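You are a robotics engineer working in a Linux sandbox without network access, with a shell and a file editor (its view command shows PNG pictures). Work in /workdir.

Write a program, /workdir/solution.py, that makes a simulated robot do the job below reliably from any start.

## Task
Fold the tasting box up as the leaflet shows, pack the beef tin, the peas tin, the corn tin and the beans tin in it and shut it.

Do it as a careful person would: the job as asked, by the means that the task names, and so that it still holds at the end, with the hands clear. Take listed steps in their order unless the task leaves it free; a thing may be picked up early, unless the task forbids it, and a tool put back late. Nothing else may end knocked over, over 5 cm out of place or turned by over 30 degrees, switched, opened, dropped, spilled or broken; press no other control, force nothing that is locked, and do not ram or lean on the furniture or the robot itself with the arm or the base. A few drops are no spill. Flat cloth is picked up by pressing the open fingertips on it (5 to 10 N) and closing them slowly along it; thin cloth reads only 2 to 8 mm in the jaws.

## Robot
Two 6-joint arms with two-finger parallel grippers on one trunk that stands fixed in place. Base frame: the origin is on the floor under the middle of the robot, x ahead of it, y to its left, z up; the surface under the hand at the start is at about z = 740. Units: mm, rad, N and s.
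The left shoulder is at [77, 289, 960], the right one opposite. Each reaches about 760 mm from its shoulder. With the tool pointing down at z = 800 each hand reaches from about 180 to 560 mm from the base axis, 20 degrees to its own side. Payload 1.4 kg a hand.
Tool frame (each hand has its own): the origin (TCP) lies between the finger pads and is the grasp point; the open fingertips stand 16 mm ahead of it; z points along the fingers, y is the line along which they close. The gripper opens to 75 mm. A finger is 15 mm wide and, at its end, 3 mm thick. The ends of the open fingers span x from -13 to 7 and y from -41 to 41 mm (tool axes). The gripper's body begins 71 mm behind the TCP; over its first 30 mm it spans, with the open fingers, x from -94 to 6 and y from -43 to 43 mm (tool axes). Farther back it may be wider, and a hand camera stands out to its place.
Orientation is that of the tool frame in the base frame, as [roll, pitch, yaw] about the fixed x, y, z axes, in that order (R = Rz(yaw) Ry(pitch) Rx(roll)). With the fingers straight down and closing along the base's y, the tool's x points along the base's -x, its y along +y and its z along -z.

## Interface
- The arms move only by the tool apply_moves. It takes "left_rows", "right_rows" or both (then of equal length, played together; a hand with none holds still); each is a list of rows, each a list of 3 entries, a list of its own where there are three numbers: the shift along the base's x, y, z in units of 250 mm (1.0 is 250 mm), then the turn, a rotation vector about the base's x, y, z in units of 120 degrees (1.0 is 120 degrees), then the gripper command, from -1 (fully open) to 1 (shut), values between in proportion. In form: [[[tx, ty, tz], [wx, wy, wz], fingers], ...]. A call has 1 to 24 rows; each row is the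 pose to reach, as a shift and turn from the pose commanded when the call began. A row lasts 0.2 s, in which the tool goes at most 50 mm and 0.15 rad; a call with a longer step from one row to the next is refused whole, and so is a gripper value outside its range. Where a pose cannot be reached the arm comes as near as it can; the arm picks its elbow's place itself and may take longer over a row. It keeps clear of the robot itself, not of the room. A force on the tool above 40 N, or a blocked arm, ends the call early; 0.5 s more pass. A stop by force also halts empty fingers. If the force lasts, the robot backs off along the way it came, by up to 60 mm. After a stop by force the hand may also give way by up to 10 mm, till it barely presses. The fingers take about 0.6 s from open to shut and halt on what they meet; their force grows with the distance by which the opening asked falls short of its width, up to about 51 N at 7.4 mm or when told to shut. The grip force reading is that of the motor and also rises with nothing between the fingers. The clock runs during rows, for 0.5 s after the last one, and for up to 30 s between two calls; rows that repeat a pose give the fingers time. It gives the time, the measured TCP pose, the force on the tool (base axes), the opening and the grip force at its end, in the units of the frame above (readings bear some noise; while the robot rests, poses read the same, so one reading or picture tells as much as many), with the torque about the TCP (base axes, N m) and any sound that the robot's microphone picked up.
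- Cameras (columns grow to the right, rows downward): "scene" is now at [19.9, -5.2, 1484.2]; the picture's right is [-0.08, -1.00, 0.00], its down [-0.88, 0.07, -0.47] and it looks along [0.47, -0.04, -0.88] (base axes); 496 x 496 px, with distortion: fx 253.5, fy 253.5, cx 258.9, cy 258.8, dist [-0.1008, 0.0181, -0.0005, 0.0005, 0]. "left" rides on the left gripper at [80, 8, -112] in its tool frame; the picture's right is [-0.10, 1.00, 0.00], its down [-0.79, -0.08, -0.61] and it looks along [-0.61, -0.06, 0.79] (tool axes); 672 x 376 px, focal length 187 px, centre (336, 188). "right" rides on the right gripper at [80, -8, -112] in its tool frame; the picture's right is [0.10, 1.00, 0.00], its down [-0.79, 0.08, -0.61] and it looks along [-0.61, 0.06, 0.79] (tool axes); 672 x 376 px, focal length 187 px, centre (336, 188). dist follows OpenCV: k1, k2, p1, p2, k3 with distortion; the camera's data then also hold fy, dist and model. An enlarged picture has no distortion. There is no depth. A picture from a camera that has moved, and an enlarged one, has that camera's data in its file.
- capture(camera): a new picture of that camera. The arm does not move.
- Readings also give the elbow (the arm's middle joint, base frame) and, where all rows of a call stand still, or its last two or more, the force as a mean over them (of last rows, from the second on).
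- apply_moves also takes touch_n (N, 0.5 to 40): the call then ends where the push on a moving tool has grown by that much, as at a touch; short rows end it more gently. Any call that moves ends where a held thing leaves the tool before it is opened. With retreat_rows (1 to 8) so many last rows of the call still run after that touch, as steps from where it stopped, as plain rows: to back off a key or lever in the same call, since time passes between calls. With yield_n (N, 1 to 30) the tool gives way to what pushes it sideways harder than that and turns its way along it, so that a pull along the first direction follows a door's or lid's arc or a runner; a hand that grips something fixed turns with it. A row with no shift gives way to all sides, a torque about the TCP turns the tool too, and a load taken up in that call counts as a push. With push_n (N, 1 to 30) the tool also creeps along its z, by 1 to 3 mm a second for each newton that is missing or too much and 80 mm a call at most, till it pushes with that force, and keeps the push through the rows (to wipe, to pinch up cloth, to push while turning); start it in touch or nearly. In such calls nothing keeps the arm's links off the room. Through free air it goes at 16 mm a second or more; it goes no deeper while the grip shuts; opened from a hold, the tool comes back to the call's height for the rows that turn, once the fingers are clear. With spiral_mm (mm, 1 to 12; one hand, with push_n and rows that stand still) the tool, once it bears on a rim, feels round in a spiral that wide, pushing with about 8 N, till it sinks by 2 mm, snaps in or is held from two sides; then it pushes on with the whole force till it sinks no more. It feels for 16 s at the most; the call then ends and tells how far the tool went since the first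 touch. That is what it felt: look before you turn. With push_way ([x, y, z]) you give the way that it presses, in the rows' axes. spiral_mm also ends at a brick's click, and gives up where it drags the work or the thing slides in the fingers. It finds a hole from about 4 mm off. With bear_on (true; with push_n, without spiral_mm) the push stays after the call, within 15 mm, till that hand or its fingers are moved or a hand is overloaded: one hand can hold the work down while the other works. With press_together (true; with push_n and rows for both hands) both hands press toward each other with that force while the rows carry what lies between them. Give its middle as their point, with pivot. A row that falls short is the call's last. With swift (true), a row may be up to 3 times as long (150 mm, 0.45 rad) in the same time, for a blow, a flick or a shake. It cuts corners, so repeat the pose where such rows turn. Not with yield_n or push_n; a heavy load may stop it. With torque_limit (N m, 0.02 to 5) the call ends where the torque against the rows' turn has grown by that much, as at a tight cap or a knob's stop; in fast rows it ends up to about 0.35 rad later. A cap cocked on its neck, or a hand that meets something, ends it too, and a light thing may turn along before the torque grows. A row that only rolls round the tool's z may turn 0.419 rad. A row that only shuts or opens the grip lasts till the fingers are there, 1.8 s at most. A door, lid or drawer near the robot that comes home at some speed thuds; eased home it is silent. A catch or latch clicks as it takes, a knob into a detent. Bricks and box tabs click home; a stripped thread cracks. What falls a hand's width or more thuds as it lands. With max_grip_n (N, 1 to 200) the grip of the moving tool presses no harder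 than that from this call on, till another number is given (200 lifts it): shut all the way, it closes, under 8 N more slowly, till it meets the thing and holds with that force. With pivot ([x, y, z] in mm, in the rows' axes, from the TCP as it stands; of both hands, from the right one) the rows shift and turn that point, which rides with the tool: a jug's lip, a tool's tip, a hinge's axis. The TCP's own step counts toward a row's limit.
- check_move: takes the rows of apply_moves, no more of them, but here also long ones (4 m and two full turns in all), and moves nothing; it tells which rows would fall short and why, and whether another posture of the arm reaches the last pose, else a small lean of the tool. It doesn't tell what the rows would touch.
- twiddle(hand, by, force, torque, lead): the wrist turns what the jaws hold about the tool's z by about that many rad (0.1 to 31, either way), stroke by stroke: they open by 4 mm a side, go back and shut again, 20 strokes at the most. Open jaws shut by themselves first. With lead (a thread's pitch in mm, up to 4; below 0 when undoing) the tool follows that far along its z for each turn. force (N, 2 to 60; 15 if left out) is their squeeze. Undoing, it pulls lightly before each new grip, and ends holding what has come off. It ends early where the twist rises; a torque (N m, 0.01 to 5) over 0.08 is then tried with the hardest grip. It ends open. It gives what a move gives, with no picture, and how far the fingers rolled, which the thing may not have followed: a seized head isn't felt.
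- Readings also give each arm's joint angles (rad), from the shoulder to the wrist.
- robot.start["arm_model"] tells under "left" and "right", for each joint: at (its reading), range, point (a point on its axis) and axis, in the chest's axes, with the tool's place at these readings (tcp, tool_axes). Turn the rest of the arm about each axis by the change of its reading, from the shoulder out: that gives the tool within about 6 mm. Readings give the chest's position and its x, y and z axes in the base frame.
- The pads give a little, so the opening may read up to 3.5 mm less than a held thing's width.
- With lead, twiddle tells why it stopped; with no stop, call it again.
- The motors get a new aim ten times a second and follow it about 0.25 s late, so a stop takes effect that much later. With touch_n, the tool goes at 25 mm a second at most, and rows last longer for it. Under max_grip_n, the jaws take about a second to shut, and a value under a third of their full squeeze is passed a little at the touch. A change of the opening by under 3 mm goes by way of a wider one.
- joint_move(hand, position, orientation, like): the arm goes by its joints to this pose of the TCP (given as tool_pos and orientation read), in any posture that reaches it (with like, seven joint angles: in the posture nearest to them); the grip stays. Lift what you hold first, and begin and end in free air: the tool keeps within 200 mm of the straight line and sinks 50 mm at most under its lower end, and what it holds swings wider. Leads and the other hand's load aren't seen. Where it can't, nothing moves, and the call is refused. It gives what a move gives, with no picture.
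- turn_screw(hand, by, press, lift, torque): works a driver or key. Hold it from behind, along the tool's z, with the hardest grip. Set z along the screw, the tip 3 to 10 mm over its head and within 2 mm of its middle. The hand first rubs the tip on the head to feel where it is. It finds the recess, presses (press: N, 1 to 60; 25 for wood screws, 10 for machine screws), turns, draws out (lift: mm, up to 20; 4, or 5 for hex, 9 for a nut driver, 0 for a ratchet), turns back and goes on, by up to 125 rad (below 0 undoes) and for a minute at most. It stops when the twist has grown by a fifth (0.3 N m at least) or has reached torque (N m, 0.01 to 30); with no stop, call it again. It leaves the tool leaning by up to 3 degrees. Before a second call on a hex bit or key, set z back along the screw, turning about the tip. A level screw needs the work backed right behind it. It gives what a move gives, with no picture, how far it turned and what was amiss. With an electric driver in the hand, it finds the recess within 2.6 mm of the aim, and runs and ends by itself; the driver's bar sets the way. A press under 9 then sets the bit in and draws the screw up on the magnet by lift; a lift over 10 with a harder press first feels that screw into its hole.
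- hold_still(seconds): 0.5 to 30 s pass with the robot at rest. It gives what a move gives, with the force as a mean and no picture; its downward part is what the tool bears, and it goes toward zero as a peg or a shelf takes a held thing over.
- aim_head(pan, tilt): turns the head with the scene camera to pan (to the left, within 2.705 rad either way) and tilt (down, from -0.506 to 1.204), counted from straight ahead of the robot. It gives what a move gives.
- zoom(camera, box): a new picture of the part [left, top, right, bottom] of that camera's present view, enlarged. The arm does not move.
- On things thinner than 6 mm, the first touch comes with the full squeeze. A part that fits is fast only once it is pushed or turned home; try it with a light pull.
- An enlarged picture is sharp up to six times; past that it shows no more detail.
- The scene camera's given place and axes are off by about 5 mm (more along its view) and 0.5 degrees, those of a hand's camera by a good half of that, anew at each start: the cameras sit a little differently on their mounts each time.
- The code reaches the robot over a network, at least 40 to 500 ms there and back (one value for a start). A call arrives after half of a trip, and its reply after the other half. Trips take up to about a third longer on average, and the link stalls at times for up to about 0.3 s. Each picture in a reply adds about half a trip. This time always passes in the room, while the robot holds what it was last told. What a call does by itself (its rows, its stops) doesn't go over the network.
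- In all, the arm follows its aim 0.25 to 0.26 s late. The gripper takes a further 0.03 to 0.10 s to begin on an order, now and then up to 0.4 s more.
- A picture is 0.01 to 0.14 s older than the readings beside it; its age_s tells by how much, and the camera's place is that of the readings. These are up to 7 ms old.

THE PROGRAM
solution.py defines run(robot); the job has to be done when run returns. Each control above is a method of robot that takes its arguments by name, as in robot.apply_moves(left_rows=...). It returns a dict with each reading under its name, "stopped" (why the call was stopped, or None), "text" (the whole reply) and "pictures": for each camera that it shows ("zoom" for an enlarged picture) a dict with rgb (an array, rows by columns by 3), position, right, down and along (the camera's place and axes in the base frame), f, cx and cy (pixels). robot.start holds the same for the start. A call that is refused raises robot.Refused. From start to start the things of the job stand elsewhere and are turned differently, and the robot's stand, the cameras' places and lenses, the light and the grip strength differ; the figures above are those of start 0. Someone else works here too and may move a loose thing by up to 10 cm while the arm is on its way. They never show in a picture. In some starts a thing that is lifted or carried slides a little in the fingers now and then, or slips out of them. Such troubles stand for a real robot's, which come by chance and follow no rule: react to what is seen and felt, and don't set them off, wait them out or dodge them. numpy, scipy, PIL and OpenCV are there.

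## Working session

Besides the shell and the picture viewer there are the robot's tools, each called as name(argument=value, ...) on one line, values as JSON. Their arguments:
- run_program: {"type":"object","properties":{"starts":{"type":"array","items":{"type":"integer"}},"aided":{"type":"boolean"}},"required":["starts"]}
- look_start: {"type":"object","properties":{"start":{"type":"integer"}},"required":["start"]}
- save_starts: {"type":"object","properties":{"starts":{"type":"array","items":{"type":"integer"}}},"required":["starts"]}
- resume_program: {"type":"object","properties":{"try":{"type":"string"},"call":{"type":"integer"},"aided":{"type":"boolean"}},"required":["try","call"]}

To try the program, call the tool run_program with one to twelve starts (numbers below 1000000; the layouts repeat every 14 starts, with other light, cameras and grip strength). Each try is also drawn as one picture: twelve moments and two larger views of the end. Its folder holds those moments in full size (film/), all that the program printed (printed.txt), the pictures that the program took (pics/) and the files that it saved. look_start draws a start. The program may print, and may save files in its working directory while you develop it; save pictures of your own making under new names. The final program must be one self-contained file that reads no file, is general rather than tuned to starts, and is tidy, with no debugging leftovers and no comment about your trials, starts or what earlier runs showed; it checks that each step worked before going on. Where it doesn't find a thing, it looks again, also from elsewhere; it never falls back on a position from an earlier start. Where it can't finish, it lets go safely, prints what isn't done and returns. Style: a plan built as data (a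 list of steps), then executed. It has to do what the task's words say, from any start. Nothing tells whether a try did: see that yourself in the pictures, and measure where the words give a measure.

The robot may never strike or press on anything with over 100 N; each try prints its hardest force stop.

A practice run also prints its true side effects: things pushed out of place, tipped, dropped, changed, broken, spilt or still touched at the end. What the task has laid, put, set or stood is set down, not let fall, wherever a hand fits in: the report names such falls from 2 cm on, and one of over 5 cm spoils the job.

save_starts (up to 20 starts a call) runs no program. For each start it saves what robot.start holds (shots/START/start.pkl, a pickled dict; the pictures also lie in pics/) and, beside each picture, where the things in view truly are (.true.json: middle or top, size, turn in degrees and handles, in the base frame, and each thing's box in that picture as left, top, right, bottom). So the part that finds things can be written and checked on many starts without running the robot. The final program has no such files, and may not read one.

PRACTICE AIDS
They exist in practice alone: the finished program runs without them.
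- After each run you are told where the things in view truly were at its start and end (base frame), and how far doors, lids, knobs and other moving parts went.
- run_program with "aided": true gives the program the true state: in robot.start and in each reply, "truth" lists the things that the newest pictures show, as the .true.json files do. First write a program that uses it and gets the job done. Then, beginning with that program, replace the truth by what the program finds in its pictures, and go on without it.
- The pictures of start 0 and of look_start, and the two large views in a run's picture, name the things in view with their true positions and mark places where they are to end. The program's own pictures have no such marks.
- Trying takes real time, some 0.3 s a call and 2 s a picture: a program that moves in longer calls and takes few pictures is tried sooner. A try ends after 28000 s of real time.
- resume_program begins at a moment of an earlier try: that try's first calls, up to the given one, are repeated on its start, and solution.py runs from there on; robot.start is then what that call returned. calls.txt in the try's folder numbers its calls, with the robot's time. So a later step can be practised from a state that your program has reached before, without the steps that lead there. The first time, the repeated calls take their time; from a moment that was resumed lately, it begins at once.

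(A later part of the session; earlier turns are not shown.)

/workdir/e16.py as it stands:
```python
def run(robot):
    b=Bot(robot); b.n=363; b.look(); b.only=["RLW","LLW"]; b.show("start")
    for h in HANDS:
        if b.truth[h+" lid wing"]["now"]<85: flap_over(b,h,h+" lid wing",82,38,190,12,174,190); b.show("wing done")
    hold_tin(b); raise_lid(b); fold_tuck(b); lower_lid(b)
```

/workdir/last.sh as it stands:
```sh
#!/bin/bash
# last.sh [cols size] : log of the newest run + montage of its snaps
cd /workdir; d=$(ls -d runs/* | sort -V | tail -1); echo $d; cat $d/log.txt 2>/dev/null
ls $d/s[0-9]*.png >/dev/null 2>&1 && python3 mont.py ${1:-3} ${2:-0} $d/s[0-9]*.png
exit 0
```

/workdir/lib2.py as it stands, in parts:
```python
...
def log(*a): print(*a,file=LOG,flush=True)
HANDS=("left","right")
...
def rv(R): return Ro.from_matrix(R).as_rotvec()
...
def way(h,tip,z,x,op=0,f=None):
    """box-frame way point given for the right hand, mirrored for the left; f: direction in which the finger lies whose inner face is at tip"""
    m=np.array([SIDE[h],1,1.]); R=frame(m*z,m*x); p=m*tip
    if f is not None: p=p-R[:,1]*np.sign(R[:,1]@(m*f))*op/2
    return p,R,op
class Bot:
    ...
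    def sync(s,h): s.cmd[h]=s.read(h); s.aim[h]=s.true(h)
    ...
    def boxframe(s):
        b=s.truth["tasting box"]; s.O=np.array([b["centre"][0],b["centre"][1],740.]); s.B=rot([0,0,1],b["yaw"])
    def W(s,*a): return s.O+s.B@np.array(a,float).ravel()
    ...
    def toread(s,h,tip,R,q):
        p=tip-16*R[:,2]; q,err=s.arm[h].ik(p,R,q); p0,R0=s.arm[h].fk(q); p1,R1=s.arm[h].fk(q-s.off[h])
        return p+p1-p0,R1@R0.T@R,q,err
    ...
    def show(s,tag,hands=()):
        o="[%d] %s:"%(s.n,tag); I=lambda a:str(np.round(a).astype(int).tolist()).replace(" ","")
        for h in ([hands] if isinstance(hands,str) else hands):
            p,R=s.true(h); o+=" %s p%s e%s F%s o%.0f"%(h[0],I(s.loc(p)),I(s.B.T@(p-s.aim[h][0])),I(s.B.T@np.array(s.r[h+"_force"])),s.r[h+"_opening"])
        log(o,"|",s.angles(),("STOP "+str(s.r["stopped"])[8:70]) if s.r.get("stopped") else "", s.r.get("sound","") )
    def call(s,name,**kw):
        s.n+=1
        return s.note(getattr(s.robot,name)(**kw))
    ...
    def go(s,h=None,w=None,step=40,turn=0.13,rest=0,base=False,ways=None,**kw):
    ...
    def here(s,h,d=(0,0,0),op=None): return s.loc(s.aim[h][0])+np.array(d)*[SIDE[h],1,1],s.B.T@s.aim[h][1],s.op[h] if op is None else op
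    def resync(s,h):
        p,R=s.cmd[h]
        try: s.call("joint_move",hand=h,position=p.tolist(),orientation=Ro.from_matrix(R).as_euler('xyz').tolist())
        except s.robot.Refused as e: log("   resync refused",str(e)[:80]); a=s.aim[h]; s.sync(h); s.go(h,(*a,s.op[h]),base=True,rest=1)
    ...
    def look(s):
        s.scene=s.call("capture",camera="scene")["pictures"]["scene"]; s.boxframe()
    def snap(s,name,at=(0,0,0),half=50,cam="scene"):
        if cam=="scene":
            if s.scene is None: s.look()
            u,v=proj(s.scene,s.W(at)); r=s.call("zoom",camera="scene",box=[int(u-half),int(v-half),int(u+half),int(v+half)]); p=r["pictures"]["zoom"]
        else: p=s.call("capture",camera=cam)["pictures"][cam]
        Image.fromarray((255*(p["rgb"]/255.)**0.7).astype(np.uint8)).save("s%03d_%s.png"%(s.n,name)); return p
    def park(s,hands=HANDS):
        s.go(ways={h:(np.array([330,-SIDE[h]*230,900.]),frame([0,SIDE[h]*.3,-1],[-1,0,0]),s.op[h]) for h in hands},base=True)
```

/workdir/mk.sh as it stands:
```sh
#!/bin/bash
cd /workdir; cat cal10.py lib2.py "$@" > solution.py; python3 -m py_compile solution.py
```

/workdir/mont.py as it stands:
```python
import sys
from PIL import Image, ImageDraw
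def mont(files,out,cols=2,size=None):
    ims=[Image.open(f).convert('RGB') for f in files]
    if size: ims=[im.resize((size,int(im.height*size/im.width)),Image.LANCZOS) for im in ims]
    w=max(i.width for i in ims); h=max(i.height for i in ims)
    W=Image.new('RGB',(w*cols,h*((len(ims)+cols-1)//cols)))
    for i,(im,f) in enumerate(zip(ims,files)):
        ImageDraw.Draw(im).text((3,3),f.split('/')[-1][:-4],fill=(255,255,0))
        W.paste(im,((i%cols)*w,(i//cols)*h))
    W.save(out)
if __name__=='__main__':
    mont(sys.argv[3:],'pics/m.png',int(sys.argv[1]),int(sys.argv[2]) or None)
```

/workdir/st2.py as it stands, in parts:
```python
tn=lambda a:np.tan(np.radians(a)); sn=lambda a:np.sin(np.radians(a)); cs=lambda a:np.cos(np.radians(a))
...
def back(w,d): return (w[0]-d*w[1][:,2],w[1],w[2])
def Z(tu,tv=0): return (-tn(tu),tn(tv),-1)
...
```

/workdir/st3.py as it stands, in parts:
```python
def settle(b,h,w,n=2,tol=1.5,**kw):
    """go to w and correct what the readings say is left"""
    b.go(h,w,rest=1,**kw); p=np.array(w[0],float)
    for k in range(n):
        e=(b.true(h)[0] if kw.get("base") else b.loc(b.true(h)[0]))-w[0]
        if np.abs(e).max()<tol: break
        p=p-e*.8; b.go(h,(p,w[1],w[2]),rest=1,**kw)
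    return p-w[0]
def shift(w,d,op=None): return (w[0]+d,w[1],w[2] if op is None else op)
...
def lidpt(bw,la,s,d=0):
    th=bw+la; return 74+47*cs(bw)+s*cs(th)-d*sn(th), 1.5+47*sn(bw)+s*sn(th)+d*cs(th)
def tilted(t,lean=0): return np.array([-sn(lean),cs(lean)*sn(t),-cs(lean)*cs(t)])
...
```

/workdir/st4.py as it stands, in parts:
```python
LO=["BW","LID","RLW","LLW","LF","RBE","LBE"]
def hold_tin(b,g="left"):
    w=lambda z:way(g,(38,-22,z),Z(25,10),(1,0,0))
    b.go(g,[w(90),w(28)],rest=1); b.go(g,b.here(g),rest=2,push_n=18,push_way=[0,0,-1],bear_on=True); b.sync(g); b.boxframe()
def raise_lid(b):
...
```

```bash
cd /workdir; ./last.sh 3 400
```

```text
runs/047_start10
[364] start: | LLW=95 RLW=98 box[0 0 1] y-88 t0  
[366] stopped: l p[-39,-23,25] e[0,0,0] F[1,0,5] o0 | LLW=95 box[1 0 1] y-88 t0 STOP in row 3 (left hand): the force on the tool passed its limit a 
```

```bash
cd /workdir && sed -i 's/\[w(90),w(28)\]/[w(90),w(38)]/' st4.py && ./mk.sh st2.py st3.py st4.py e16.py
```

```text
(no output)
```

resume_program(try="046_start10", call=363, aided=true)

```text
start 10: the program ran to its end; ended at 567 s after 32 calls; force stops 0; side effects: tasting box flap is still touched; tin beef is still touched; picture: runs/048_start10/film.png
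truly, at the start (base frame, mm): tasting box middle [403.0, 40.0, 741.0], turned -86.0 degrees; beef tin middle [214.0, 257.0, 750.0], turned 88.0 degrees; tasting box inside top [405.0, 40.0, 743.0], turned -86.0 degrees; peas tin middle [488.0, 292.0, 750.0], turned 14.0 degrees; corn tin middle [229.0, -272.0, 750.0], turned -59.0 degrees; beans tin middle [345.0, -193.0, 750.0], turned -159.0 degrees; tasting box right front ear middle [311.0, -77.0, 741.0], turned to -0.0 degrees (shut 90.0, open 0.0); tasting box right side middle [410.0, -70.0, 741.0], turned to 0.0 degrees (shut 90.0, open 0.0); tasting box left front ear middle [296.0, 143.0, 741.0], turned to -0.0 degrees (shut 90.0, open 0.0); tasting box right back ear middle [507.0, -63.0, 741.0], turned to 0.0 degrees (shut 90.0, open 0.0); tasting box left side middle [396.0, 150.0, 741.0], turned to 0.0 degrees (shut 90.0, open 0.0); tasting box front wall middle [306.0, 33.0, 741.0], turned to -0.0 degrees (shut 90.0, open 0.0); tasting box wall top middle [279.0, 31.0, 741.0], turned to -0.0 degrees (shut 90.0, open 0.0); tasting box inner wall middle [252.0, 30.0, 741.0], turned to 0.0 degrees (shut 90.0, open 0.0); tasting box back wall middle [501.0, 46.0, 741.0], turned to -0.0 degrees (shut 90.0, open 0.0); tasting box left back ear middle [493.0, 156.0, 741.0], turned to 0.0 degrees (shut 90.0, open 0.0)
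truly, at the end (base frame, mm): tasting box middle [342.0, 8.0, 741.0], turned -87.0 degrees; beef tin middle [324.0, 40.0, 753.0], turned 92.0 degrees; tasting box inside top [343.0, 8.0, 743.0], turned -87.0 degrees; peas tin middle [376.0, 52.0, 753.0], turned -87.0 degrees; corn tin middle [317.0, -29.0, 753.0], turned 94.0 degrees; beans tin middle [383.0, -27.0, 753.0], turned -85.0 degrees; tasting box left side middle [337.0, 94.0, 765.0], turned to 89.7 degrees (shut 90.0, open 0.0); tasting box lid flap middle [507.0, 18.0, 896.0], turned to 106.7 degrees (shut 90.0, open 0.0); tasting box inner wall middle [275.0, 4.0, 765.0], turned to 87.8 degrees (shut 90.0, open 0.0); tasting box wall top middle [271.0, 4.0, 788.0], turned to 91.3 degrees (shut 90.0, open 0.0); tasting box front wall middle [268.0, 4.0, 765.0], turned to 89.4 degrees (shut 90.0, open 0.0); tasting box lid middle [486.0, 17.0, 834.0], turned to 4.2 degrees (shut 90.0, open 0.0); tasting box right lid wing middle [478.0, -66.0, 847.0], turned to 91.3 degrees (shut 90.0, open 0.0); tasting box left back ear middle [409.0, 72.0, 765.0], turned to 90.0 degrees (shut 90.0, open 0.0); tasting box left lid wing middle [468.0, 96.0, 847.0], turned to 95.0 degrees (shut 90.0, open 0.0); tasting box back wall middle [431.0, 13.0, 760.0], turned to 50.4 degrees (shut 90.0, open 0.0)
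truly, parts that move: tasting box right front ear turns from 90 (shut) to 0 (open) degrees: -0 at the start, -0 to -0 on the way, -0 at the end; tasting box right side turns from 90 (shut) to 0 (open) degrees: 0 at the start, 0 to 89.8 on the way, 89.8 at the end; tasting box left front ear turns from 90 (shut) to 0 (open) degrees: -0 at the start, -0 to -0 on the way, -0 at the end; tasting box right back ear turns from 90 (shut) to 0 (open) degrees: 0 at the start, 0 to 90 on the way, 90 at the end; tasting box left side turns from 90 (shut) to 0 (open) degrees: 0 at the start, 0 to 89.8 on the way, 89.7 at the end; tasting box front wall turns from 90 (shut) to 0 (open) degrees: -0 at the start, -0 to 89.4 on the way, 89.4 at the end; tasting box wall top turns from 90 (shut) to 0 (open) degrees: -0 at the start, -0 to 91.4 on the way, 91.3 at the end; tasting box inner wall turns from 90 (shut) to 0 (open) degrees: 0 at the start, 0 to 87.8 on the way, 87.8 at the end
```

```bash
cd /workdir; ./last.sh 3 400
```

```text
runs/048_start10
[364] start: | LLW=95 RLW=98 box[0 0 1] y-88 t0  
[371] wing: r p[82,212,15] e[3,-4,-2] F[-1,3,0] o2 | LBE=90 RBE=88 RLW=90 box[1 0 1] y-88 t0  
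[372] bw25: r p[83,190,70] e[4,-3,-4] F[-3,6,-4] o2 | BW=23 LBE=90 LID=1 RBE=88 RLW=91 box[2 0 1] y-88 t0  
[373] bw50: r p[83,148,112] e[4,-3,-5] F[-2,4,-5] o2 | BW=48 LBE=90 LID=1 RBE=88 RLW=91 box[2 0 1] y-88 t0  
[374] bw70: r p[84,102,131] e[4,-4,-5] F[-1,4,-5] o2 | BW=70 LBE=90 RBE=88 RLW=90 box[2 0 2] y-89 t0  
[375] bw82: r p[85,73,134] e[6,-4,-6] F[-3,4,-6] o2 | BW=82 LBE=90 LID=-2 RBE=89 RLW=89 box[ 3 -1  2] y-89 t0  
[376] bw92: r p[86,50,133] e[7,-3,-5] F[-1,6,-5] o2 | BW=90 LBE=90 LID=-2 RBE=90 RLW=88 box[ 5 -2  2] y-90 t1  
[379] off: r p[77,93,174] e[-2,2,1] F[-1,2,1] o30 | BW=33 LBE=90 RBE=90 RLW=91 box[3 6 1] y-87 t0  
[380] at: r p[37,240,92] e[7,-4,0] F[3,-6,0] o74 | BW=30 LBE=90 LID=-1 LF=1 RLW=91 box[1 1 1] y-87 t0  
[381] up: r p[30,90,198] e[0,13,5] F[1,0,3] o36 | BW=76 LBE=90 LLW=95 LID=8 LF=2 RLW=91 box[1 1 1] y-87 t0  
[385] tuck: r p[29,96,196] e[3,1,2] F[0,2,4] o2 | BW=78 LBE=90 LLW=95 LID=7 LF=8 RLW=91 box[1 1 1] y-87 t0  
[386] t20: r p[29,118,190] e[2,0,2] F[-1,2,4] o2 | BW=66 LBE=90 LID=12 LF=33 RLW=91 box[1 1 1] y-87 t0  
[387] t38: r p[29,154,175] e[3,1,3] F[-2,3,2] o2 | BW=56 LBE=90 LID=8 LF=65 RLW=91 box[1 1 1] y-87 t0  
[388] t50: r p[30,181,153] e[3,-1,4] F[1,1,3] o2 | BW=47 LBE=90 LID=5 LF=88 RLW=91 box[1 1 1] y-87 t0  
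[389] t57: r p[30,198,135] e[3,-1,5] F[1,0,3] o2 | BW=40 LBE=90 LLW=95 LID=4 LF=103 RLW=91 box[1 1 1] y-87 t0  
[392] back: r p[28,136,186] e[2,4,2] F[1,2,0] o2 | BW=66 LBE=90 LID=4 LF=47 RLW=91 box[1 2 1] y-87 t0  
[393] open: r p[30,111,177] e[0,5,3] F[-2,3,1] o75 | BW=58 LBE=90 LID=4 LF=66 RLW=91 box[0 0 1] y-87 t0  
[394] hook: r p[14,115,152] e[4,63,0] F[0,3,3] o75 | BW=50 LBE=90 LLW=95 LID=4 LF=106 RLW=91 box[0 0 1] y-87 t0  
[395] LOST: r p[14,115,152] e[4,102,5] F[0,3,3] o75 | BW=50 LBE=90 LLW=95 LID=4 LF=107 RLW=91 box[0 0 1] y-87 t0  
```

```bash
cd /workdir
cat >> st4.py <<'EOF'
def check2(b,ways):
    kw={}
    for h,ws in ways.items():
        rows=[]; q=b.q(h)
        for p,R,g in ws:
            p,R,q,err=b.toread(h,b.W(p),b.B@R,q); rows.append([((p-b.cmd[h][0])/250).tolist(),(rv(R@b.cmd[h][1].T)/np.radians(120)).tolist(),float(np.clip(1-g/37.5,-1,1))])
        kw[h+"_rows"]=rows
    return b.call("check_move",**kw)["text"][:150]
def lower_lid(b,u=35,lean=28):
    h="right"; g="left"; b.only=LO; b.boxframe(); th=b.truth["back wall"]["now"]+b.truth["lid"]["now"]*.75
    C=lambda la,t,op,s=101,d=-1.5,bw=90,u=u:way(h,(u,*lidpt(bw,la,s,d)),tilted(t,lean),(1,0,0),op,(0,1,0))
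    w=C(0,18,75,150,-22,th); b.go(h,[back(w,70),w],rest=1); b.show("at",h)
    b.go(h,[C(0,18,75,132,-14,45),C(0,15,75,122,-12,60),C(0,12,75,116,-10,75),C(0,10,75,112,-8,90)],step=12,rest=1); b.show("hook",h)
    b.go(h,C(12,10,75,110,-4),step=12,rest=1); b.show("la12",h)
    b.go(g,[b.here(g,(10,0,40)),b.here(g,(70,0,70))]); b.resync(g); b.park([g]); b.call("capture",camera="scene"); b.show("alone",h)
    for la,t in((30,14),(42,18),(55,21),(66,24)):
        b.go(h,C(la,t,75,112-la/6,u=u-la/3),step=12,rest=1); b.call("capture",camera="scene"); b.show("la%d"%la,h)
    b.snap("low",(0,20,60),half=50)
EOF
cat > e17.py <<'EOF'
def run(robot):
    b=Bot(robot); b.n=389; b.look(); b.only=LO; b.show("start"); h="right"; g="left"; b.op[h]=0; b.op[g]=0
    b.go(h,b.here(h,op=70),rest=3); b.show("open",h); b.go(h,back(b.here(h),60)); b.look(); b.show("rest",h)
    b.go(g,b.here(g,(0,0,15))); w=lambda z:way(g,(45,-22,z),Z(33,8),(1,0,0))
    b.go(g,[w(40)],rest=1); b.go(g,b.here(g),rest=2,push_n=18,push_way=[0,0,-1],bear_on=True); b.sync(g); b.look(); b.show("held",g)
    lower_lid(b); b.boxframe()
    for u,lean in((0,20),(10,25),(20,30),(30,35)):
        w=lambda z:way(g,(u,90,z),tilted(5,lean),(1,0,0)); log(u,lean,check2(b,{g:[shift(w(120),[-100,0,0]),shift(w(40),[-40,0,0]),w(5)]}))
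EOF
./mk.sh st2.py st3.py st4.py e17.py
```

```text
(no output)
```

resume_program(try="048_start10", call=389, aided=true)

```text
start 10: the program ran to its end; ended at 586 s after 28 calls; force stops 0; side effects: tasting box lid is still touched; picture: runs/049_start10/film.png
truly, at the start (base frame, mm): tasting box middle [403.0, 40.0, 741.0], turned -86.0 degrees; beef tin middle [214.0, 257.0, 750.0], turned 88.0 degrees; tasting box inside top [405.0, 40.0, 743.0], turned -86.0 degrees; peas tin middle [488.0, 292.0, 750.0], turned 14.0 degrees; corn tin middle [229.0, -272.0, 750.0], turned -59.0 degrees; beans tin middle [345.0, -193.0, 750.0], turned -159.0 degrees; tasting box right front ear middle [311.0, -77.0, 741.0], turned to -0.0 degrees (shut 90.0, open 0.0); tasting box right side middle [410.0, -70.0, 741.0], turned to 0.0 degrees (shut 90.0, open 0.0); tasting box left front ear middle [296.0, 143.0, 741.0], turned to -0.0 degrees (shut 90.0, open 0.0); tasting box right back ear middle [507.0, -63.0, 741.0], turned to 0.0 degrees (shut 90.0, open 0.0); tasting box left side middle [396.0, 150.0, 741.0], turned to 0.0 degrees (shut 90.0, open 0.0); tasting box front wall middle [306.0, 33.0, 741.0], turned to -0.0 degrees (shut 90.0, open 0.0); tasting box wall top middle [279.0, 31.0, 741.0], turned to -0.0 degrees (shut 90.0, open 0.0); tasting box inner wall middle [252.0, 30.0, 741.0], turned to 0.0 degrees (shut 90.0, open 0.0); tasting box back wall middle [501.0, 46.0, 741.0], turned to -0.0 degrees (shut 90.0, open 0.0); tasting box left back ear middle [493.0, 156.0, 741.0], turned to 0.0 degrees (shut 90.0, open 0.0)
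truly, at the end (base frame, mm): tasting box middle [309.0, 21.0, 741.0], turned -93.0 degrees; beef tin middle [294.0, 52.0, 753.0], turned 85.0 degrees; tasting box inside top [310.0, 20.0, 743.0], turned -93.0 degrees; peas tin middle [348.0, 60.0, 753.0], turned -94.0 degrees; corn tin middle [277.0, -13.0, 753.0], turned 86.0 degrees; beans tin middle [344.0, -20.0, 753.0], turned -92.0 degrees; tasting box right lid wing middle [309.0, -61.0, 817.0], turned to 91.3 degrees (shut 90.0, open 0.0); tasting box lid middle [327.0, 19.0, 830.0], turned to 52.6 degrees (shut 90.0, open 0.0); tasting box lid flap middle [253.0, 24.0, 866.0], turned to 51.3 degrees (shut 90.0, open 0.0); tasting box wall top middle [238.0, 25.0, 788.0], turned to 91.3 degrees (shut 90.0, open 0.0); tasting box right side middle [304.0, -66.0, 765.0], turned to 89.8 degrees (shut 90.0, open 0.0); tasting box right front ear middle [234.0, -33.0, 765.0], turned to 89.6 degrees (shut 90.0, open 0.0); tasting box inner wall middle [242.0, 25.0, 765.0], turned to 87.8 degrees (shut 90.0, open 0.0); tasting box front wall middle [234.0, 25.0, 765.0], turned to 89.4 degrees (shut 90.0, open 0.0); tasting box right back ear middle [376.0, -44.0, 765.0], turned to 90.1 degrees (shut 90.0, open 0.0); tasting box back wall middle [382.0, 16.0, 765.0], turned to 90.5 degrees (shut 90.0, open 0.0)
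truly, parts that move: tasting box right front ear turns from 90 (shut) to 0 (open) degrees: -0 at the start, -0 to 89.6 on the way, 89.6 at the end; tasting box right side turns from 90 (shut) to 0 (open) degrees: 0 at the start, 0 to 89.8 on the way, 89.8 at the end; tasting box left front ear turns from 90 (shut) to 0 (open) degrees: -0 at the start, -0 to -0 on the way, -0 at the end; tasting box right back ear turns from 90 (shut) to 0 (open) degrees: 0 at the start, 0 to 90.1 on the way, 90.1 at the end; tasting box left side turns from 90 (shut) to 0 (open) degrees: 0 at the start, 0 to 89.8 on the way, 89.7 at the end; tasting box front wall turns from 90 (shut) to 0 (open) degrees: -0 at the start, -0 to 89.4 on the way, 89.4 at the end; tasting box wall top turns from 90 (shut) to 0 (open) degrees: -0 at the start, -0 to 91.4 on the way, 91.3 at the end; tasting box inner wall turns from 90 (shut) to 0 (open) degrees: 0 at the start, 0 to 87.8 on the way, 87.8 at the end
```

```bash
cd /workdir; ./last.sh 3 500
```

```text
runs/049_start10
[390] start: | BW=41 LBE=90 LLW=95 LID=4 LF=103 RLW=91 box[0 0 1] y-87 t0  
[391] open: r p[30,196,132] e[0,-1,-3] F[1,0,3] o70 | BW=36 LBE=90 LLW=95 LF=51 RLW=91 box[0 0 1] y-87 t0  
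[393] rest: r p[46,150,161] e[-4,0,-5] F[-2,1,-1] o70 | BW=36 LBE=90 LF=51 RLW=91 box[0 0 1] y-87 t0  
[397] held: l p[-57,-35,20] e[0,0,0] F[-11,-5,35] o0 | BW=36 LBE=90 LF=51 RLW=91 box[0 0 1] y-87 t0  
[398] at: r p[38,209,83] e[3,-1,-5] F[2,-6,0] o74 | BW=33 LBE=90 LLW=95 LF=55 RLW=91 box[1 0 1] y-87 t0  
[399] hook: r p[33,56,154] e[-2,11,0] F[0,3,5] o74 | BW=80 LBE=90 LLW=95 LID=8 LF=51 RLW=91 box[1 0 1] y-87 t0  
[400] la12: r p[35,22,146] e[0,3,-5] F[-1,3,0] o74 | BW=90 LBE=90 LLW=95 LID=9 LF=51 RLW=91 box[1 1 1] y-87 t0  
[404] alone: r p[35,21,146] e[0,3,-5] F[-2,3,1] o74 | BW=90 LLW=95 LID=9 LF=51 RBE=90 RLW=91 box[1 0 1] y-87 t0  
[406] la30: r p[26,-16,128] e[1,-2,-5] F[-2,3,0] o74 | BW=90 LLW=95 LID=11 LF=52 RBE=90 RLW=91 box[-10 -35   1] y-94 t0  
[408] la42: r p[22,-31,111] e[1,0,-5] F[0,3,1] o74 | BW=90 LLW=95 LID=23 LF=57 RBE=90 RLW=91 box[-10 -35   1] y-94 t0  
[410] la55: r p[17,-40,96] e[0,5,0] F[3,-1,6] o74 | BW=90 LLW=95 LID=34 LF=63 RBE=90 RLW=91 box[-12 -33   1] y-94 t0  
[412] la66: r p[11,-49,75] e[-2,3,-1] F[1,1,3] o74 | BW=90 LLW=95 LID=53 LF=51 RBE=90 RLW=91 box[-15 -31   1] y-93 t0  
0 20 every row is in reach
10 25 every row is in reach
20 30 every row is in reach
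30 35 every row is in reach
```

```bash
cd /workdir
cat > e18.py <<'EOF'
def run(robot):
    b=Bot(robot); b.n=413; b.look(); b.only=LO; h="right"; g="left"; b.show("start",h); b.op[g]=0; b.op[h]=75
    C=lambda la,t,op,s=101,d=-1.5,bw=90,u=12:way(h,(u,*lidpt(bw,la,s,d)),tilted(t,25),(1,0,0),op,(0,1,0))
    S=lambda tag,hs=HANDS:(b.call("capture",camera="scene"),b.show(tag,hs))
    b.go(h,[C(48,22,75,100),C(58,24,75,101)],step=10,rest=1); b.look(); S("la58",h)
    w=lambda z,v=90:way(g,(5,v,z),tilted(5,20),(1,0,0))
    b.go(g,[shift(w(120),[-100,0,0]),shift(w(40),[-40,0,0]),w(12)],rest=1); settle(b,g,w(12,84)); b.go(g,b.here(g),rest=2,push_n=15,push_way=[0,0,-1],bear_on=True); b.sync(g); b.look(); S("stop")
    d=settle(b,h,C(69,24,75)); S("la69"); b.snap("low",(0,0,60),half=40)
    for op,dv in((62,0),(52,0),(44,0),(44,6),(44,12),(44,18),(44,24),(44,30)):
        b.go(h,shift(C(69,24,op),d+[0,dv,0]),step=5,rest=1); S("op%d %d"%(op,dv))
        if b.truth["lid flap"]["now"]>97: break
    for dw in (6,12,18,24):
        b.go(h,shift(C(69,24,op),d+[0,dv,-dw]),step=5,rest=1); S("down%d"%dw)
    b.snap("in",(0,0,60),half=40)
EOF
./mk.sh st2.py st3.py st4.py e18.py
```

```text
(no output)
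```

resume_program(try="049_start10", call=413, aided=true)

```text
start 10: the program ran to its end; ended at 598 s after 13 calls; force stops 0; side effects: tasting box lid is still touched; picture: runs/050_start10/film.png
truly, at the start (base frame, mm): tasting box middle [403.0, 40.0, 741.0], turned -86.0 degrees; beef tin middle [214.0, 257.0, 750.0], turned 88.0 degrees; tasting box inside top [405.0, 40.0, 743.0], turned -86.0 degrees; peas tin middle [488.0, 292.0, 750.0], turned 14.0 degrees; corn tin middle [229.0, -272.0, 750.0], turned -59.0 degrees; beans tin middle [345.0, -193.0, 750.0], turned -159.0 degrees; tasting box right front ear middle [311.0, -77.0, 741.0], turned to -0.0 degrees (shut 90.0, open 0.0); tasting box right side middle [410.0, -70.0, 741.0], turned to 0.0 degrees (shut 90.0, open 0.0); tasting box left front ear middle [296.0, 143.0, 741.0], turned to -0.0 degrees (shut 90.0, open 0.0); tasting box right back ear middle [507.0, -63.0, 741.0], turned to 0.0 degrees (shut 90.0, open 0.0); tasting box left side middle [396.0, 150.0, 741.0], turned to 0.0 degrees (shut 90.0, open 0.0); tasting box front wall middle [306.0, 33.0, 741.0], turned to -0.0 degrees (shut 90.0, open 0.0); tasting box wall top middle [279.0, 31.0, 741.0], turned to -0.0 degrees (shut 90.0, open 0.0); tasting box inner wall middle [252.0, 30.0, 741.0], turned to 0.0 degrees (shut 90.0, open 0.0); tasting box back wall middle [501.0, 46.0, 741.0], turned to -0.0 degrees (shut 90.0, open 0.0); tasting box left back ear middle [493.0, 156.0, 741.0], turned to 0.0 degrees (shut 90.0, open 0.0)
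truly, at the end (base frame, mm): tasting box middle [267.0, 39.0, 741.0], turned -101.0 degrees; beef tin middle [257.0, 72.0, 753.0], turned 78.0 degrees; peas tin middle [313.0, 73.0, 753.0], turned -102.0 degrees; corn tin middle [232.0, 10.0, 753.0], turned 79.0 degrees; beans tin middle [299.0, -6.0, 753.0], turned -100.0 degrees; tasting box back wall middle [340.0, 25.0, 765.0], turned to 90.5 degrees (shut 90.0, open 0.0); tasting box lid middle [291.0, 34.0, 837.0], turned to 45.4 degrees (shut 90.0, open 0.0); tasting box right lid wing middle [261.0, -43.0, 826.0], turned to 91.3 degrees (shut 90.0, open 0.0); tasting box left back ear middle [348.0, 84.0, 765.0], turned to 90.1 degrees (shut 90.0, open 0.0); tasting box lid flap middle [224.0, 48.0, 882.0], turned to 50.9 degrees (shut 90.0, open 0.0); tasting box right back ear middle [325.0, -34.0, 765.0], turned to 90.2 degrees (shut 90.0, open 0.0); tasting box wall top middle [198.0, 53.0, 788.0], turned to 91.3 degrees (shut 90.0, open 0.0); tasting box right side middle [251.0, -46.0, 765.0], turned to 89.7 degrees (shut 90.0, open 0.0); tasting box right front ear middle [187.0, -3.0, 765.0], turned to 89.6 degrees (shut 90.0, open 0.0); tasting box inner wall middle [201.0, 52.0, 765.0], turned to 87.8 degrees (shut 90.0, open 0.0); tasting box front wall middle [194.0, 53.0, 765.0], turned to 89.4 degrees (shut 90.0, open 0.0)
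truly, parts that move: tasting box right front ear turns from 90 (shut) to 0 (open) degrees: -0 at the start, -0 to 89.6 on the way, 89.6 at the end; tasting box right side turns from 90 (shut) to 0 (open) degrees: 0 at the start, 0 to 89.8 on the way, 89.7 at the end; tasting box left front ear turns from 90 (shut) to 0 (open) degrees: -0 at the start, -0 to -0 on the way, -0 at the end; tasting box right back ear turns from 90 (shut) to 0 (open) degrees: 0 at the start, 0 to 90.2 on the way, 90.2 at the end; tasting box left side turns from 90 (shut) to 0 (open) degrees: 0 at the start, 0 to 89.7 on the way, 89.7 at the end; tasting box front wall turns from 90 (shut) to 0 (open) degrees: -0 at the start, -0 to 89.4 on the way, 89.4 at the end; tasting box wall top turns from 90 (shut) to 0 (open) degrees: -0 at the start, -0 to 91.3 on the way, 91.3 at the end; tasting box inner wall turns from 90 (shut) to 0 (open) degrees: 0 at the start, 0 to 87.8 on the way, 87.8 at the end
```

```bash
cd /workdir; ./last.sh 2 600
```

```text
runs/050_start10
[414] start: r p[28,-15,75] e[0,0,0] F[1,2,3] o74 | BW=90 LID=53 LF=51 RBE=90 RLW=91 box[0 0 1] y-93 t0  
[417] la58: r p[29,-13,87] e[-1,-2,-1] F[0,0,4] o74 | LLW=95 LID=45 LF=51 RBE=90 RLW=91 box[0 0 1] y-102 t0  
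[424] stop: l p[-6,96,1] e[0,0,0] F[-2,2,6] o0 r p[27,-3,87] e[0,-2,-1] F[0,0,1] o74 | BW=90 LBE=90 LID=44 LF=51 RBE=90 RLW=91 box[0 0 1] y-101 t0  
[426] LOST: r p[25,-13,83] e[24,74,22] F[0,2,2] o74 | BW=90 LBE=90 LID=45 LF=51 RBE=90 RLW=91 box[ 0 -3  1] y-101 t0  
```

```bash
cd /workdir && cat > st5.py <<'EOF'
def press_on(b,g,w,n=18,up=50):
    b.go(g,[shift(w,[0,0,up]),w],rest=1); b.go(g,b.here(g),rest=2,push_n=n,push_way=[0,0,-1],bear_on=True); b.sync(g)
def C(la,t,op,s=104,bw=90,u=15,h="right"):
    d=-1.5-max(0,(136-s)*tn(t-(bw+la-90))) if t-(bw+la-90)<60 else -30
    return way(h,(u,*lidpt(bw,la,s,d)),tilted(t,25),(1,0,0),op,(0,1,0))
def lower_lid(b):
    h="right"; g="left"; b.only=LO; S=lambda tag,hs=h:(b.call("capture",camera="scene"),b.show(tag,hs))
    w=way(g,(74,-71,58),Z(32,5),(0,-1,0)); b.go(g,shift(w,[0,0,50])); d=settle(b,g,w); press_on(b,g,shift(w,d),up=0); b.look(); S("anchor",g)
    th=b.truth["back wall"]["now"]+b.truth["lid"]["now"]*.75
    w=way(h,(35,*lidpt(th,0,150,-22)),tilted(18,25),(1,0,0),75,(0,1,0)); b.go(h,[back(w,70),w],rest=1); b.show("at",h)
    H=lambda bw,s,d,t:way(h,(35,*lidpt(bw,0,s,d)),tilted(t,25),(1,0,0),75,(0,1,0))
    b.go(h,[H(45,132,-16,18),H(60,120,-18,18),H(75,110,-18,18),C(0,18,75,u=30)],step=12,rest=1); b.show("hook",h)
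    for la,t in((15,20),(30,22),(42,23),(54,24)):
        b.go(h,C(la,t,75,u=max(15,30-la/2)),step=10,rest=1); S("la%d"%la)
    b.go(g,[b.here(g,(12,-3,20)),b.here(g,(70,0,50))]); b.resync(g); S("alone")
    w=lambda z,v=90:way(g,(0,v,z),tilted(5,20),(1,0,0))
    b.go(g,[shift(w(110),[-150,0,0]),shift(w(40),[-40,0,0]),w(12)],rest=1); S("behind",HANDS)
def tuck_in(b):
    h="right"; g="left"; b.only=LO; S=lambda tag,hs=h:(b.call("capture",camera="scene"),b.show(tag,hs))
    w=lambda z,v=90:way(g,(0,v,z),tilted(5,20),(1,0,0))
    b.look(); d=settle(b,g,w(10,84)); press_on(b,g,shift(w(10,84),d),15,0); S("stop",g)
    d=settle(b,h,C(69,24,75)); S("la69"); b.snap("low",(0,0,60),half=40)
    for op,dv in((62,0),(52,0),(44,0),(44,6),(44,12),(44,18),(44,24),(44,30)):
        b.go(h,shift(C(69,24,op),d+[0,dv,0]),step=5,rest=1); S("op%d %d"%(op,dv))
        if b.truth["lid flap"]["now"]>97: break
    for dw in (6,12,18,24):
        b.go(h,shift(C(69,24,op),d+[0,dv,-dw]),step=5,rest=1); S("down%d"%dw)
    b.snap("in",(0,0,60),half=40)
EOF
cat > e19.py <<'EOF'
def run(robot):
    b=Bot(robot); b.n=393; b.look(); b.only=LO; h="right"; g="left"; b.show("start",h); b.op[g]=0; b.op[h]=75
    b.go(g,b.here(g,(20,0,70))); b.resync(g); b.look()
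    lower_lid(b); tuck_in(b)
EOF
./mk.sh st2.py st3.py st4.py st5.py e19.py
```

```text
(no output)
```

resume_program(try="049_start10", call=393, aided=true)

```text
start 10: the program ran to its end; ended at 623 s after 65 calls; force stops 0; side effects: tasting box lid is still touched; tasting box flap is still touched; picture: runs/051_start10/film.png
truly, at the start (base frame, mm): tasting box middle [403.0, 40.0, 741.0], turned -86.0 degrees; beef tin middle [214.0, 257.0, 750.0], turned 88.0 degrees; tasting box inside top [405.0, 40.0, 743.0], turned -86.0 degrees; peas tin middle [488.0, 292.0, 750.0], turned 14.0 degrees; corn tin middle [229.0, -272.0, 750.0], turned -59.0 degrees; beans tin middle [345.0, -193.0, 750.0], turned -159.0 degrees; tasting box right front ear middle [311.0, -77.0, 741.0], turned to -0.0 degrees (shut 90.0, open 0.0); tasting box right side middle [410.0, -70.0, 741.0], turned to 0.0 degrees (shut 90.0, open 0.0); tasting box left front ear middle [296.0, 143.0, 741.0], turned to -0.0 degrees (shut 90.0, open 0.0); tasting box right back ear middle [507.0, -63.0, 741.0], turned to 0.0 degrees (shut 90.0, open 0.0); tasting box left side middle [396.0, 150.0, 741.0], turned to 0.0 degrees (shut 90.0, open 0.0); tasting box front wall middle [306.0, 33.0, 741.0], turned to -0.0 degrees (shut 90.0, open 0.0); tasting box wall top middle [279.0, 31.0, 741.0], turned to -0.0 degrees (shut 90.0, open 0.0); tasting box inner wall middle [252.0, 30.0, 741.0], turned to 0.0 degrees (shut 90.0, open 0.0); tasting box back wall middle [501.0, 46.0, 741.0], turned to -0.0 degrees (shut 90.0, open 0.0); tasting box left back ear middle [493.0, 156.0, 741.0], turned to 0.0 degrees (shut 90.0, open 0.0)
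truly, at the end (base frame, mm): tasting box middle [328.0, -1.0, 741.0], turned -86.0 degrees; beef tin middle [309.0, 32.0, 753.0], turned 93.0 degrees; tasting box inside top [330.0, -1.0, 743.0], turned -86.0 degrees; peas tin middle [361.0, 44.0, 753.0], turned -86.0 degrees; corn tin middle [304.0, -39.0, 753.0], turned 95.0 degrees; beans tin middle [370.0, -36.0, 753.0], turned -84.0 degrees; tasting box lid middle [376.0, 3.0, 839.0], turned to 59.5 degrees (shut 90.0, open 0.0); tasting box back wall middle [411.0, 5.0, 763.0], turned to 68.8 degrees (shut 90.0, open 0.0); tasting box lid flap middle [318.0, -2.0, 883.0], turned to 86.2 degrees (shut 90.0, open 0.0); tasting box right lid wing middle [367.0, -80.0, 831.0], turned to 90.7 degrees (shut 90.0, open 0.0); tasting box left back ear middle [393.0, 64.0, 765.0], turned to 92.1 degrees (shut 90.0, open 0.0); tasting box right back ear middle [402.0, -56.0, 765.0], turned to 92.6 degrees (shut 90.0, open 0.0); tasting box left lid wing middle [354.0, 82.0, 831.0], turned to 93.9 degrees (shut 90.0, open 0.0); tasting box right side middle [335.0, -87.0, 765.0], turned to 89.8 degrees (shut 90.0, open 0.0); tasting box wall top middle [257.0, -7.0, 788.0], turned to 91.3 degrees (shut 90.0, open 0.0); tasting box inner wall middle [261.0, -6.0, 765.0], turned to 87.8 degrees (shut 90.0, open 0.0)
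truly, parts that move: tasting box right front ear turns from 90 (shut) to 0 (open) degrees: -0 at the start, -0 to -0 on the way, -0 at the end; tasting box right side turns from 90 (shut) to 0 (open) degrees: 0 at the start, 0 to 89.8 on the way, 89.8 at the end; tasting box left front ear turns from 90 (shut) to 0 (open) degrees: -0 at the start, -0 to 89.6 on the way, 89.6 at the end; tasting box right back ear turns from 90 (shut) to 0 (open) degrees: 0 at the start, 0 to 92.6 on the way, 92.6 at the end; tasting box left side turns from 90 (shut) to 0 (open) degrees: 0 at the start, 0 to 89.7 on the way, 89.7 at the end; tasting box front wall turns from 90 (shut) to 0 (open) degrees: -0 at the start, -0 to 89.4 on the way, 89.4 at the end; tasting box wall top turns from 90 (shut) to 0 (open) degrees: -0 at the start, -0 to 91.4 on the way, 91.3 at the end; tasting box inner wall turns from 90 (shut) to 0 (open) degrees: 0 at the start, 0 to 87.8 on the way, 87.8 at the end
```

```bash
cd /workdir; ./last.sh 2 600
```

```text
runs/051_start10
[394] start: r p[46,149,161] e[0,0,0] F[-1,3,-1] o70 | BW=36 LBE=90 LF=51 RLW=91 box[0 0 1] y-87 t0  
[404] anchor: l p[-75,-73,49] e[0,0,0] F[-7,0,16] o0 | LBE=90 LLW=95 LF=51 RBE=90 RLW=91 box[0 0 1] y-85 t0  
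[405] at: r p[40,212,89] e[5,0,2] F[4,-5,1] o75 | BW=30 LBE=90 LLW=95 LF=60 RLW=91 box[1 1 1] y-84 t0  
[406] hook: r p[31,57,142] e[1,6,1] F[-2,4,0] o75 | BW=83 LLW=95 LID=7 LF=51 RBE=90 RLW=91 box[2 1 1] y-84 t0  
[408] la15: r p[27,16,135] e[4,0,-2] F[-1,3,-1] o75 | LLW=95 LID=14 LF=51 RBE=90 RLW=91 box[2 1 3] y-84 t1  
[410] la30: r p[19,-9,125] e[4,2,0] F[-1,4,0] o75 | LLW=95 LID=28 LF=51 RBE=90 RLW=91 box[2 0 3] y-84 t1  
[412] la42: r p[20,-27,112] e[5,2,0] F[-1,4,0] o75 | LLW=95 LID=40 LF=51 RBE=90 RLW=91 box[3 0 2] y-84 t1  
[414] la54: r p[19,-41,97] e[4,3,2] F[0,3,1] o75 | LLW=95 LID=52 LF=51 RBE=90 RLW=91 box[3 0 2] y-84 t0  
[417] alone: r p[18,-41,98] e[3,3,2] F[1,2,1] o75 | LLW=95 LID=52 LF=51 RBE=90 RLW=91 box[3 0 1] y-84 t0  
[419] behind: l p[-2,87,12] e[-2,-3,0] F[-3,-3,1] o0 r p[18,-41,98] e[3,3,2] F[0,1,1] o75 | BW=90 LBE=90 LID=52 LF=51 RBE=90 RLW=91 box[ 3 -1  1] y-84 t0  
[425] stop: l p[2,88,-1] e[0,0,0] F[-4,-1,11] o0 | BW=90 LBE=90 LID=48 LF=51 RBE=90 RLW=91 box[ 1 -8  1] y-84 t0  
[428] la69: r p[14,-57,72] e[1,2,1] F[1,0,2] o75 | BW=90 LBE=90 LID=67 LF=51 RBE=90 RLW=91 box[ 1 -8  1] y-84 t0  
   left: stopped in row 3 (right hand): the held thing left the tool; the commanded pose is now the measured one
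[432] op62 0: r p[12,-41,83] e[0,12,9] F[2,-2,3] o62 | BW=88 LBE=90 LID=61 LF=49 RBE=90 RLW=91 box[ 0 -8  1] y-84 t0  
[434] op52 0: r p[12,-22,97] e[0,26,21] F[5,-1,14] o50 | BW=85 LBE=90 LLW=95 LID=50 LF=79 RBE=90 RLW=91 box[-1 -9  1] y-85 t0  
[436] op44 0: r p[10,-13,101] e[-2,32,24] F[4,-4,9] o45 | BW=82 LBE=90 LLW=95 LID=51 LF=78 RBE=90 RLW=91 box[ -1 -10   1] y-85 t0  
[438] op44 6: r p[11,-9,100] e[-2,30,23] F[4,-4,8] o46 | BW=76 LBE=90 LLW=95 LID=58 LF=77 RBE=90 RLW=91 box[ -2 -10   1] y-86 t0  
[440] op44 12: r p[11,-4,100] e[-1,29,23] F[5,-9,15] o45 | BW=74 LBE=88 LLW=95 LID=59 LF=79 RBE=88 RLW=91 box[ -2 -11   2] y-86 t0  
[442] op44 18: r p[11,0,99] e[-1,27,22] F[4,-8,14] o45 | BW=73 LBE=88 LLW=95 LID=59 LF=84 RBE=88 RLW=91 box[ -2 -11   2] y-86 t1  
[444] op44 24: r p[11,3,98] e[-1,24,20] F[4,-7,12] o45 | BW=72 LBE=88 LLW=95 LID=59 LF=89 RBE=88 RLW=91 box[ -2 -11   1] y-86 t0  
[446] op44 30: r p[11,7,95] e[-1,22,18] F[5,-7,10] o45 | BW=71 LBE=88 LLW=95 LID=59 LF=96 RBE=88 RLW=91 box[ -2 -11   1] y-86 t0  
   left: stopped in row 3 (right hand): the held thing left the tool; the commanded pose is now the measured one
   left: stopped in row 2 (right hand): the held thing left the tool; the commanded pose is now the measured one
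[450] down6: r p[9,10,90] e[-3,25,19] F[2,0,7] o43 | BW=71 LBE=90 LLW=94 LID=58 LF=100 RBE=90 RLW=91 box[ -2 -14   1] y-86 t0  
   left: stopped in row 2 (right hand): the held thing left the tool; the commanded pose is now the measured one
[453] down12: r p[8,12,87] e[-5,27,22] F[2,0,12] o45 | BW=68 LBE=91 LLW=94 LID=59 LF=85 RBE=91 RLW=91 box[ -2 -16   1] y-86 t0  
[455] down18: r p[8,12,84] e[-5,27,25] F[6,-6,23] o45 | BW=68 LBE=91 LLW=94 LID=59 LF=85 RBE=92 RLW=91 box[ -3 -15   1] y-86 t0  
[457] down24: r p[9,13,81] e[-3,28,27] F[8,-11,31] o45 | BW=69 LBE=92 LLW=94 LID=60 LF=86 RBE=92 RLW=91 box[ -3 -15   1] y-86 t0  
```

```bash
cd /workdir
cat > st5.py <<'EOF'
def press_on(b,g,w,n=18,up=50):
    b.go(g,[shift(w,[0,0,up]),w],rest=1); b.go(g,b.here(g),rest=2,push_n=n,push_way=[0,0,-1],bear_on=True); b.sync(g)
def Q(th,ph,t=20,op=40,r=22,u=10,off=3,h="right",lean=22):
    bw=min(th,90); v,w=lidpt(bw,th-bw,136); a=th+ph
    return way(h,(u,v+r*cs(a)+off*sn(a),w+r*sn(a)-off*cs(a)),tilted(t,lean),(1,0,0),op,(0,-1,0))
def lower_lid(b):
    h="right"; g="left"; b.only=LO; S=lambda tag,hs=h:(b.call("capture",camera="scene"),b.show(tag,hs))
    th=b.truth["back wall"]["now"]+b.truth["lid"]["now"]*.75; ph=b.truth["lid flap"]["now"]
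    w=Q(th,ph,22,10,16,off=22); b.go(h,back(w,70)); d=settle(b,h,w); S("at")
    for th in (50,65,80,95,110,125,140,152):
        b.go(h,shift(Q(th,62,20,min(40,th/2-10),20),d*[1,0,1]),step=10,rest=1); S("th%d"%th)
    w=lambda z,v=92:way(g,(0,v,z),tilted(5,20),(1,0,0))
    b.go(g,[shift(w(110),[-150,0,0]),shift(w(40),[-40,0,0]),w(12)],rest=1); S("behind",HANDS)
def tuck_in(b):
    h="right"; g="left"; b.only=LO; S=lambda tag,hs=h:(b.call("capture",camera="scene"),b.show(tag,hs))
    w=lambda z,v=90:way(g,(0,v,z),tilted(5,20),(1,0,0))
    b.look(); d=settle(b,g,w(10,88)); press_on(b,g,shift(w(10,88),d),15,0); S("stop",g)
    b.go(h,Q(159,66,r=20),step=5,rest=1); S("th159"); b.snap("low",(0,0,60),half=40)
    for dv in range(6,60,6):
        b.go(h,shift(Q(159,66,r=20),[0,dv,-min(dv,24)/4]),step=5,rest=1); S("dv%d"%dv)
        if b.truth["lid flap"]["now"]>97: break
    for dw in (6,12,18,24):
        b.go(h,shift(Q(159,66,r=20),[0,dv,-6-dw]),step=5,rest=1); S("down%d"%dw)
    b.snap("in",(0,0,60),half=40)
EOF
cat > e19.py <<'EOF'
def run(robot):
    b=Bot(robot); b.n=393; b.look(); b.only=LO; h="right"; g="left"; b.show("start",h); b.op[g]=0; b.op[h]=75
    b.go(g,b.here(g,(20,0,70))); b.resync(g); b.park([g]); b.look()
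    lower_lid(b); tuck_in(b)
EOF
./mk.sh st2.py st3.py st4.py st5.py e19.py
```

```text
(no output)
```

resume_program(try="049_start10", call=393, aided=true)

```text
start 10: the program ran to its end; ended at 606 s after 47 calls; force stops 0; side effects: tasting box back is still touched; picture: runs/052_start10/film.png
truly, at the start (base frame, mm): tasting box middle [403.0, 40.0, 741.0], turned -86.0 degrees; beef tin middle [214.0, 257.0, 750.0], turned 88.0 degrees; tasting box inside top [405.0, 40.0, 743.0], turned -86.0 degrees; peas tin middle [488.0, 292.0, 750.0], turned 14.0 degrees; corn tin middle [229.0, -272.0, 750.0], turned -59.0 degrees; beans tin middle [345.0, -193.0, 750.0], turned -159.0 degrees; tasting box right front ear middle [311.0, -77.0, 741.0], turned to -0.0 degrees (shut 90.0, open 0.0); tasting box right side middle [410.0, -70.0, 741.0], turned to 0.0 degrees (shut 90.0, open 0.0); tasting box left front ear middle [296.0, 143.0, 741.0], turned to -0.0 degrees (shut 90.0, open 0.0); tasting box right back ear middle [507.0, -63.0, 741.0], turned to 0.0 degrees (shut 90.0, open 0.0); tasting box left side middle [396.0, 150.0, 741.0], turned to 0.0 degrees (shut 90.0, open 0.0); tasting box front wall middle [306.0, 33.0, 741.0], turned to -0.0 degrees (shut 90.0, open 0.0); tasting box wall top middle [279.0, 31.0, 741.0], turned to -0.0 degrees (shut 90.0, open 0.0); tasting box inner wall middle [252.0, 30.0, 741.0], turned to 0.0 degrees (shut 90.0, open 0.0); tasting box back wall middle [501.0, 46.0, 741.0], turned to -0.0 degrees (shut 90.0, open 0.0); tasting box left back ear middle [493.0, 156.0, 741.0], turned to 0.0 degrees (shut 90.0, open 0.0)
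truly, at the end (base frame, mm): tasting box middle [340.0, 8.0, 741.0], turned -86.0 degrees; beef tin middle [320.0, 41.0, 753.0], turned 93.0 degrees; tasting box inside top [341.0, 8.0, 743.0], turned -86.0 degrees; peas tin middle [373.0, 52.0, 753.0], turned -86.0 degrees; corn tin middle [315.0, -30.0, 753.0], turned 94.0 degrees; beans tin middle [381.0, -28.0, 753.0], turned -85.0 degrees; tasting box back wall middle [437.0, 14.0, 741.0], turned to 0.0 degrees (shut 90.0, open 0.0); tasting box wall top middle [269.0, 3.0, 788.0], turned to 91.3 degrees (shut 90.0, open 0.0); tasting box left back ear middle [406.0, 72.0, 765.0], turned to 90.0 degrees (shut 90.0, open 0.0); tasting box inner wall middle [273.0, 3.0, 765.0], turned to 87.8 degrees (shut 90.0, open 0.0); tasting box front wall middle [265.0, 3.0, 765.0], turned to 89.4 degrees (shut 90.0, open 0.0); tasting box right back ear middle [414.0, -48.0, 765.0], turned to 90.0 degrees (shut 90.0, open 0.0); tasting box left front ear middle [265.0, 60.0, 765.0], turned to 89.6 degrees (shut 90.0, open 0.0); tasting box right side middle [345.0, -79.0, 765.0], turned to 89.8 degrees (shut 90.0, open 0.0); tasting box lid middle [529.0, 20.0, 743.0], turned to 1.2 degrees (shut 90.0, open 0.0); tasting box left side middle [334.0, 94.0, 765.0], turned to 89.7 degrees (shut 90.0, open 0.0)
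truly, parts that move: tasting box right front ear turns from 90 (shut) to 0 (open) degrees: -0 at the start, -0 to -0 on the way, -0 at the end; tasting box right side turns from 90 (shut) to 0 (open) degrees: 0 at the start, 0 to 89.8 on the way, 89.8 at the end; tasting box left front ear turns from 90 (shut) to 0 (open) degrees: -0 at the start, -0 to 89.6 on the way, 89.6 at the end; tasting box right back ear turns from 90 (shut) to 0 (open) degrees: 0 at the start, 0 to 90 on the way, 90 at the end; tasting box left side turns from 90 (shut) to 0 (open) degrees: 0 at the start, 0 to 89.7 on the way, 89.7 at the end; tasting box front wall turns from 90 (shut) to 0 (open) degrees: -0 at the start, -0 to 89.4 on the way, 89.4 at the end; tasting box wall top turns from 90 (shut) to 0 (open) degrees: -0 at the start, -0 to 91.3 on the way, 91.3 at the end; tasting box inner wall turns from 90 (shut) to 0 (open) degrees: 0 at the start, 0 to 87.8 on the way, 87.8 at the end
```

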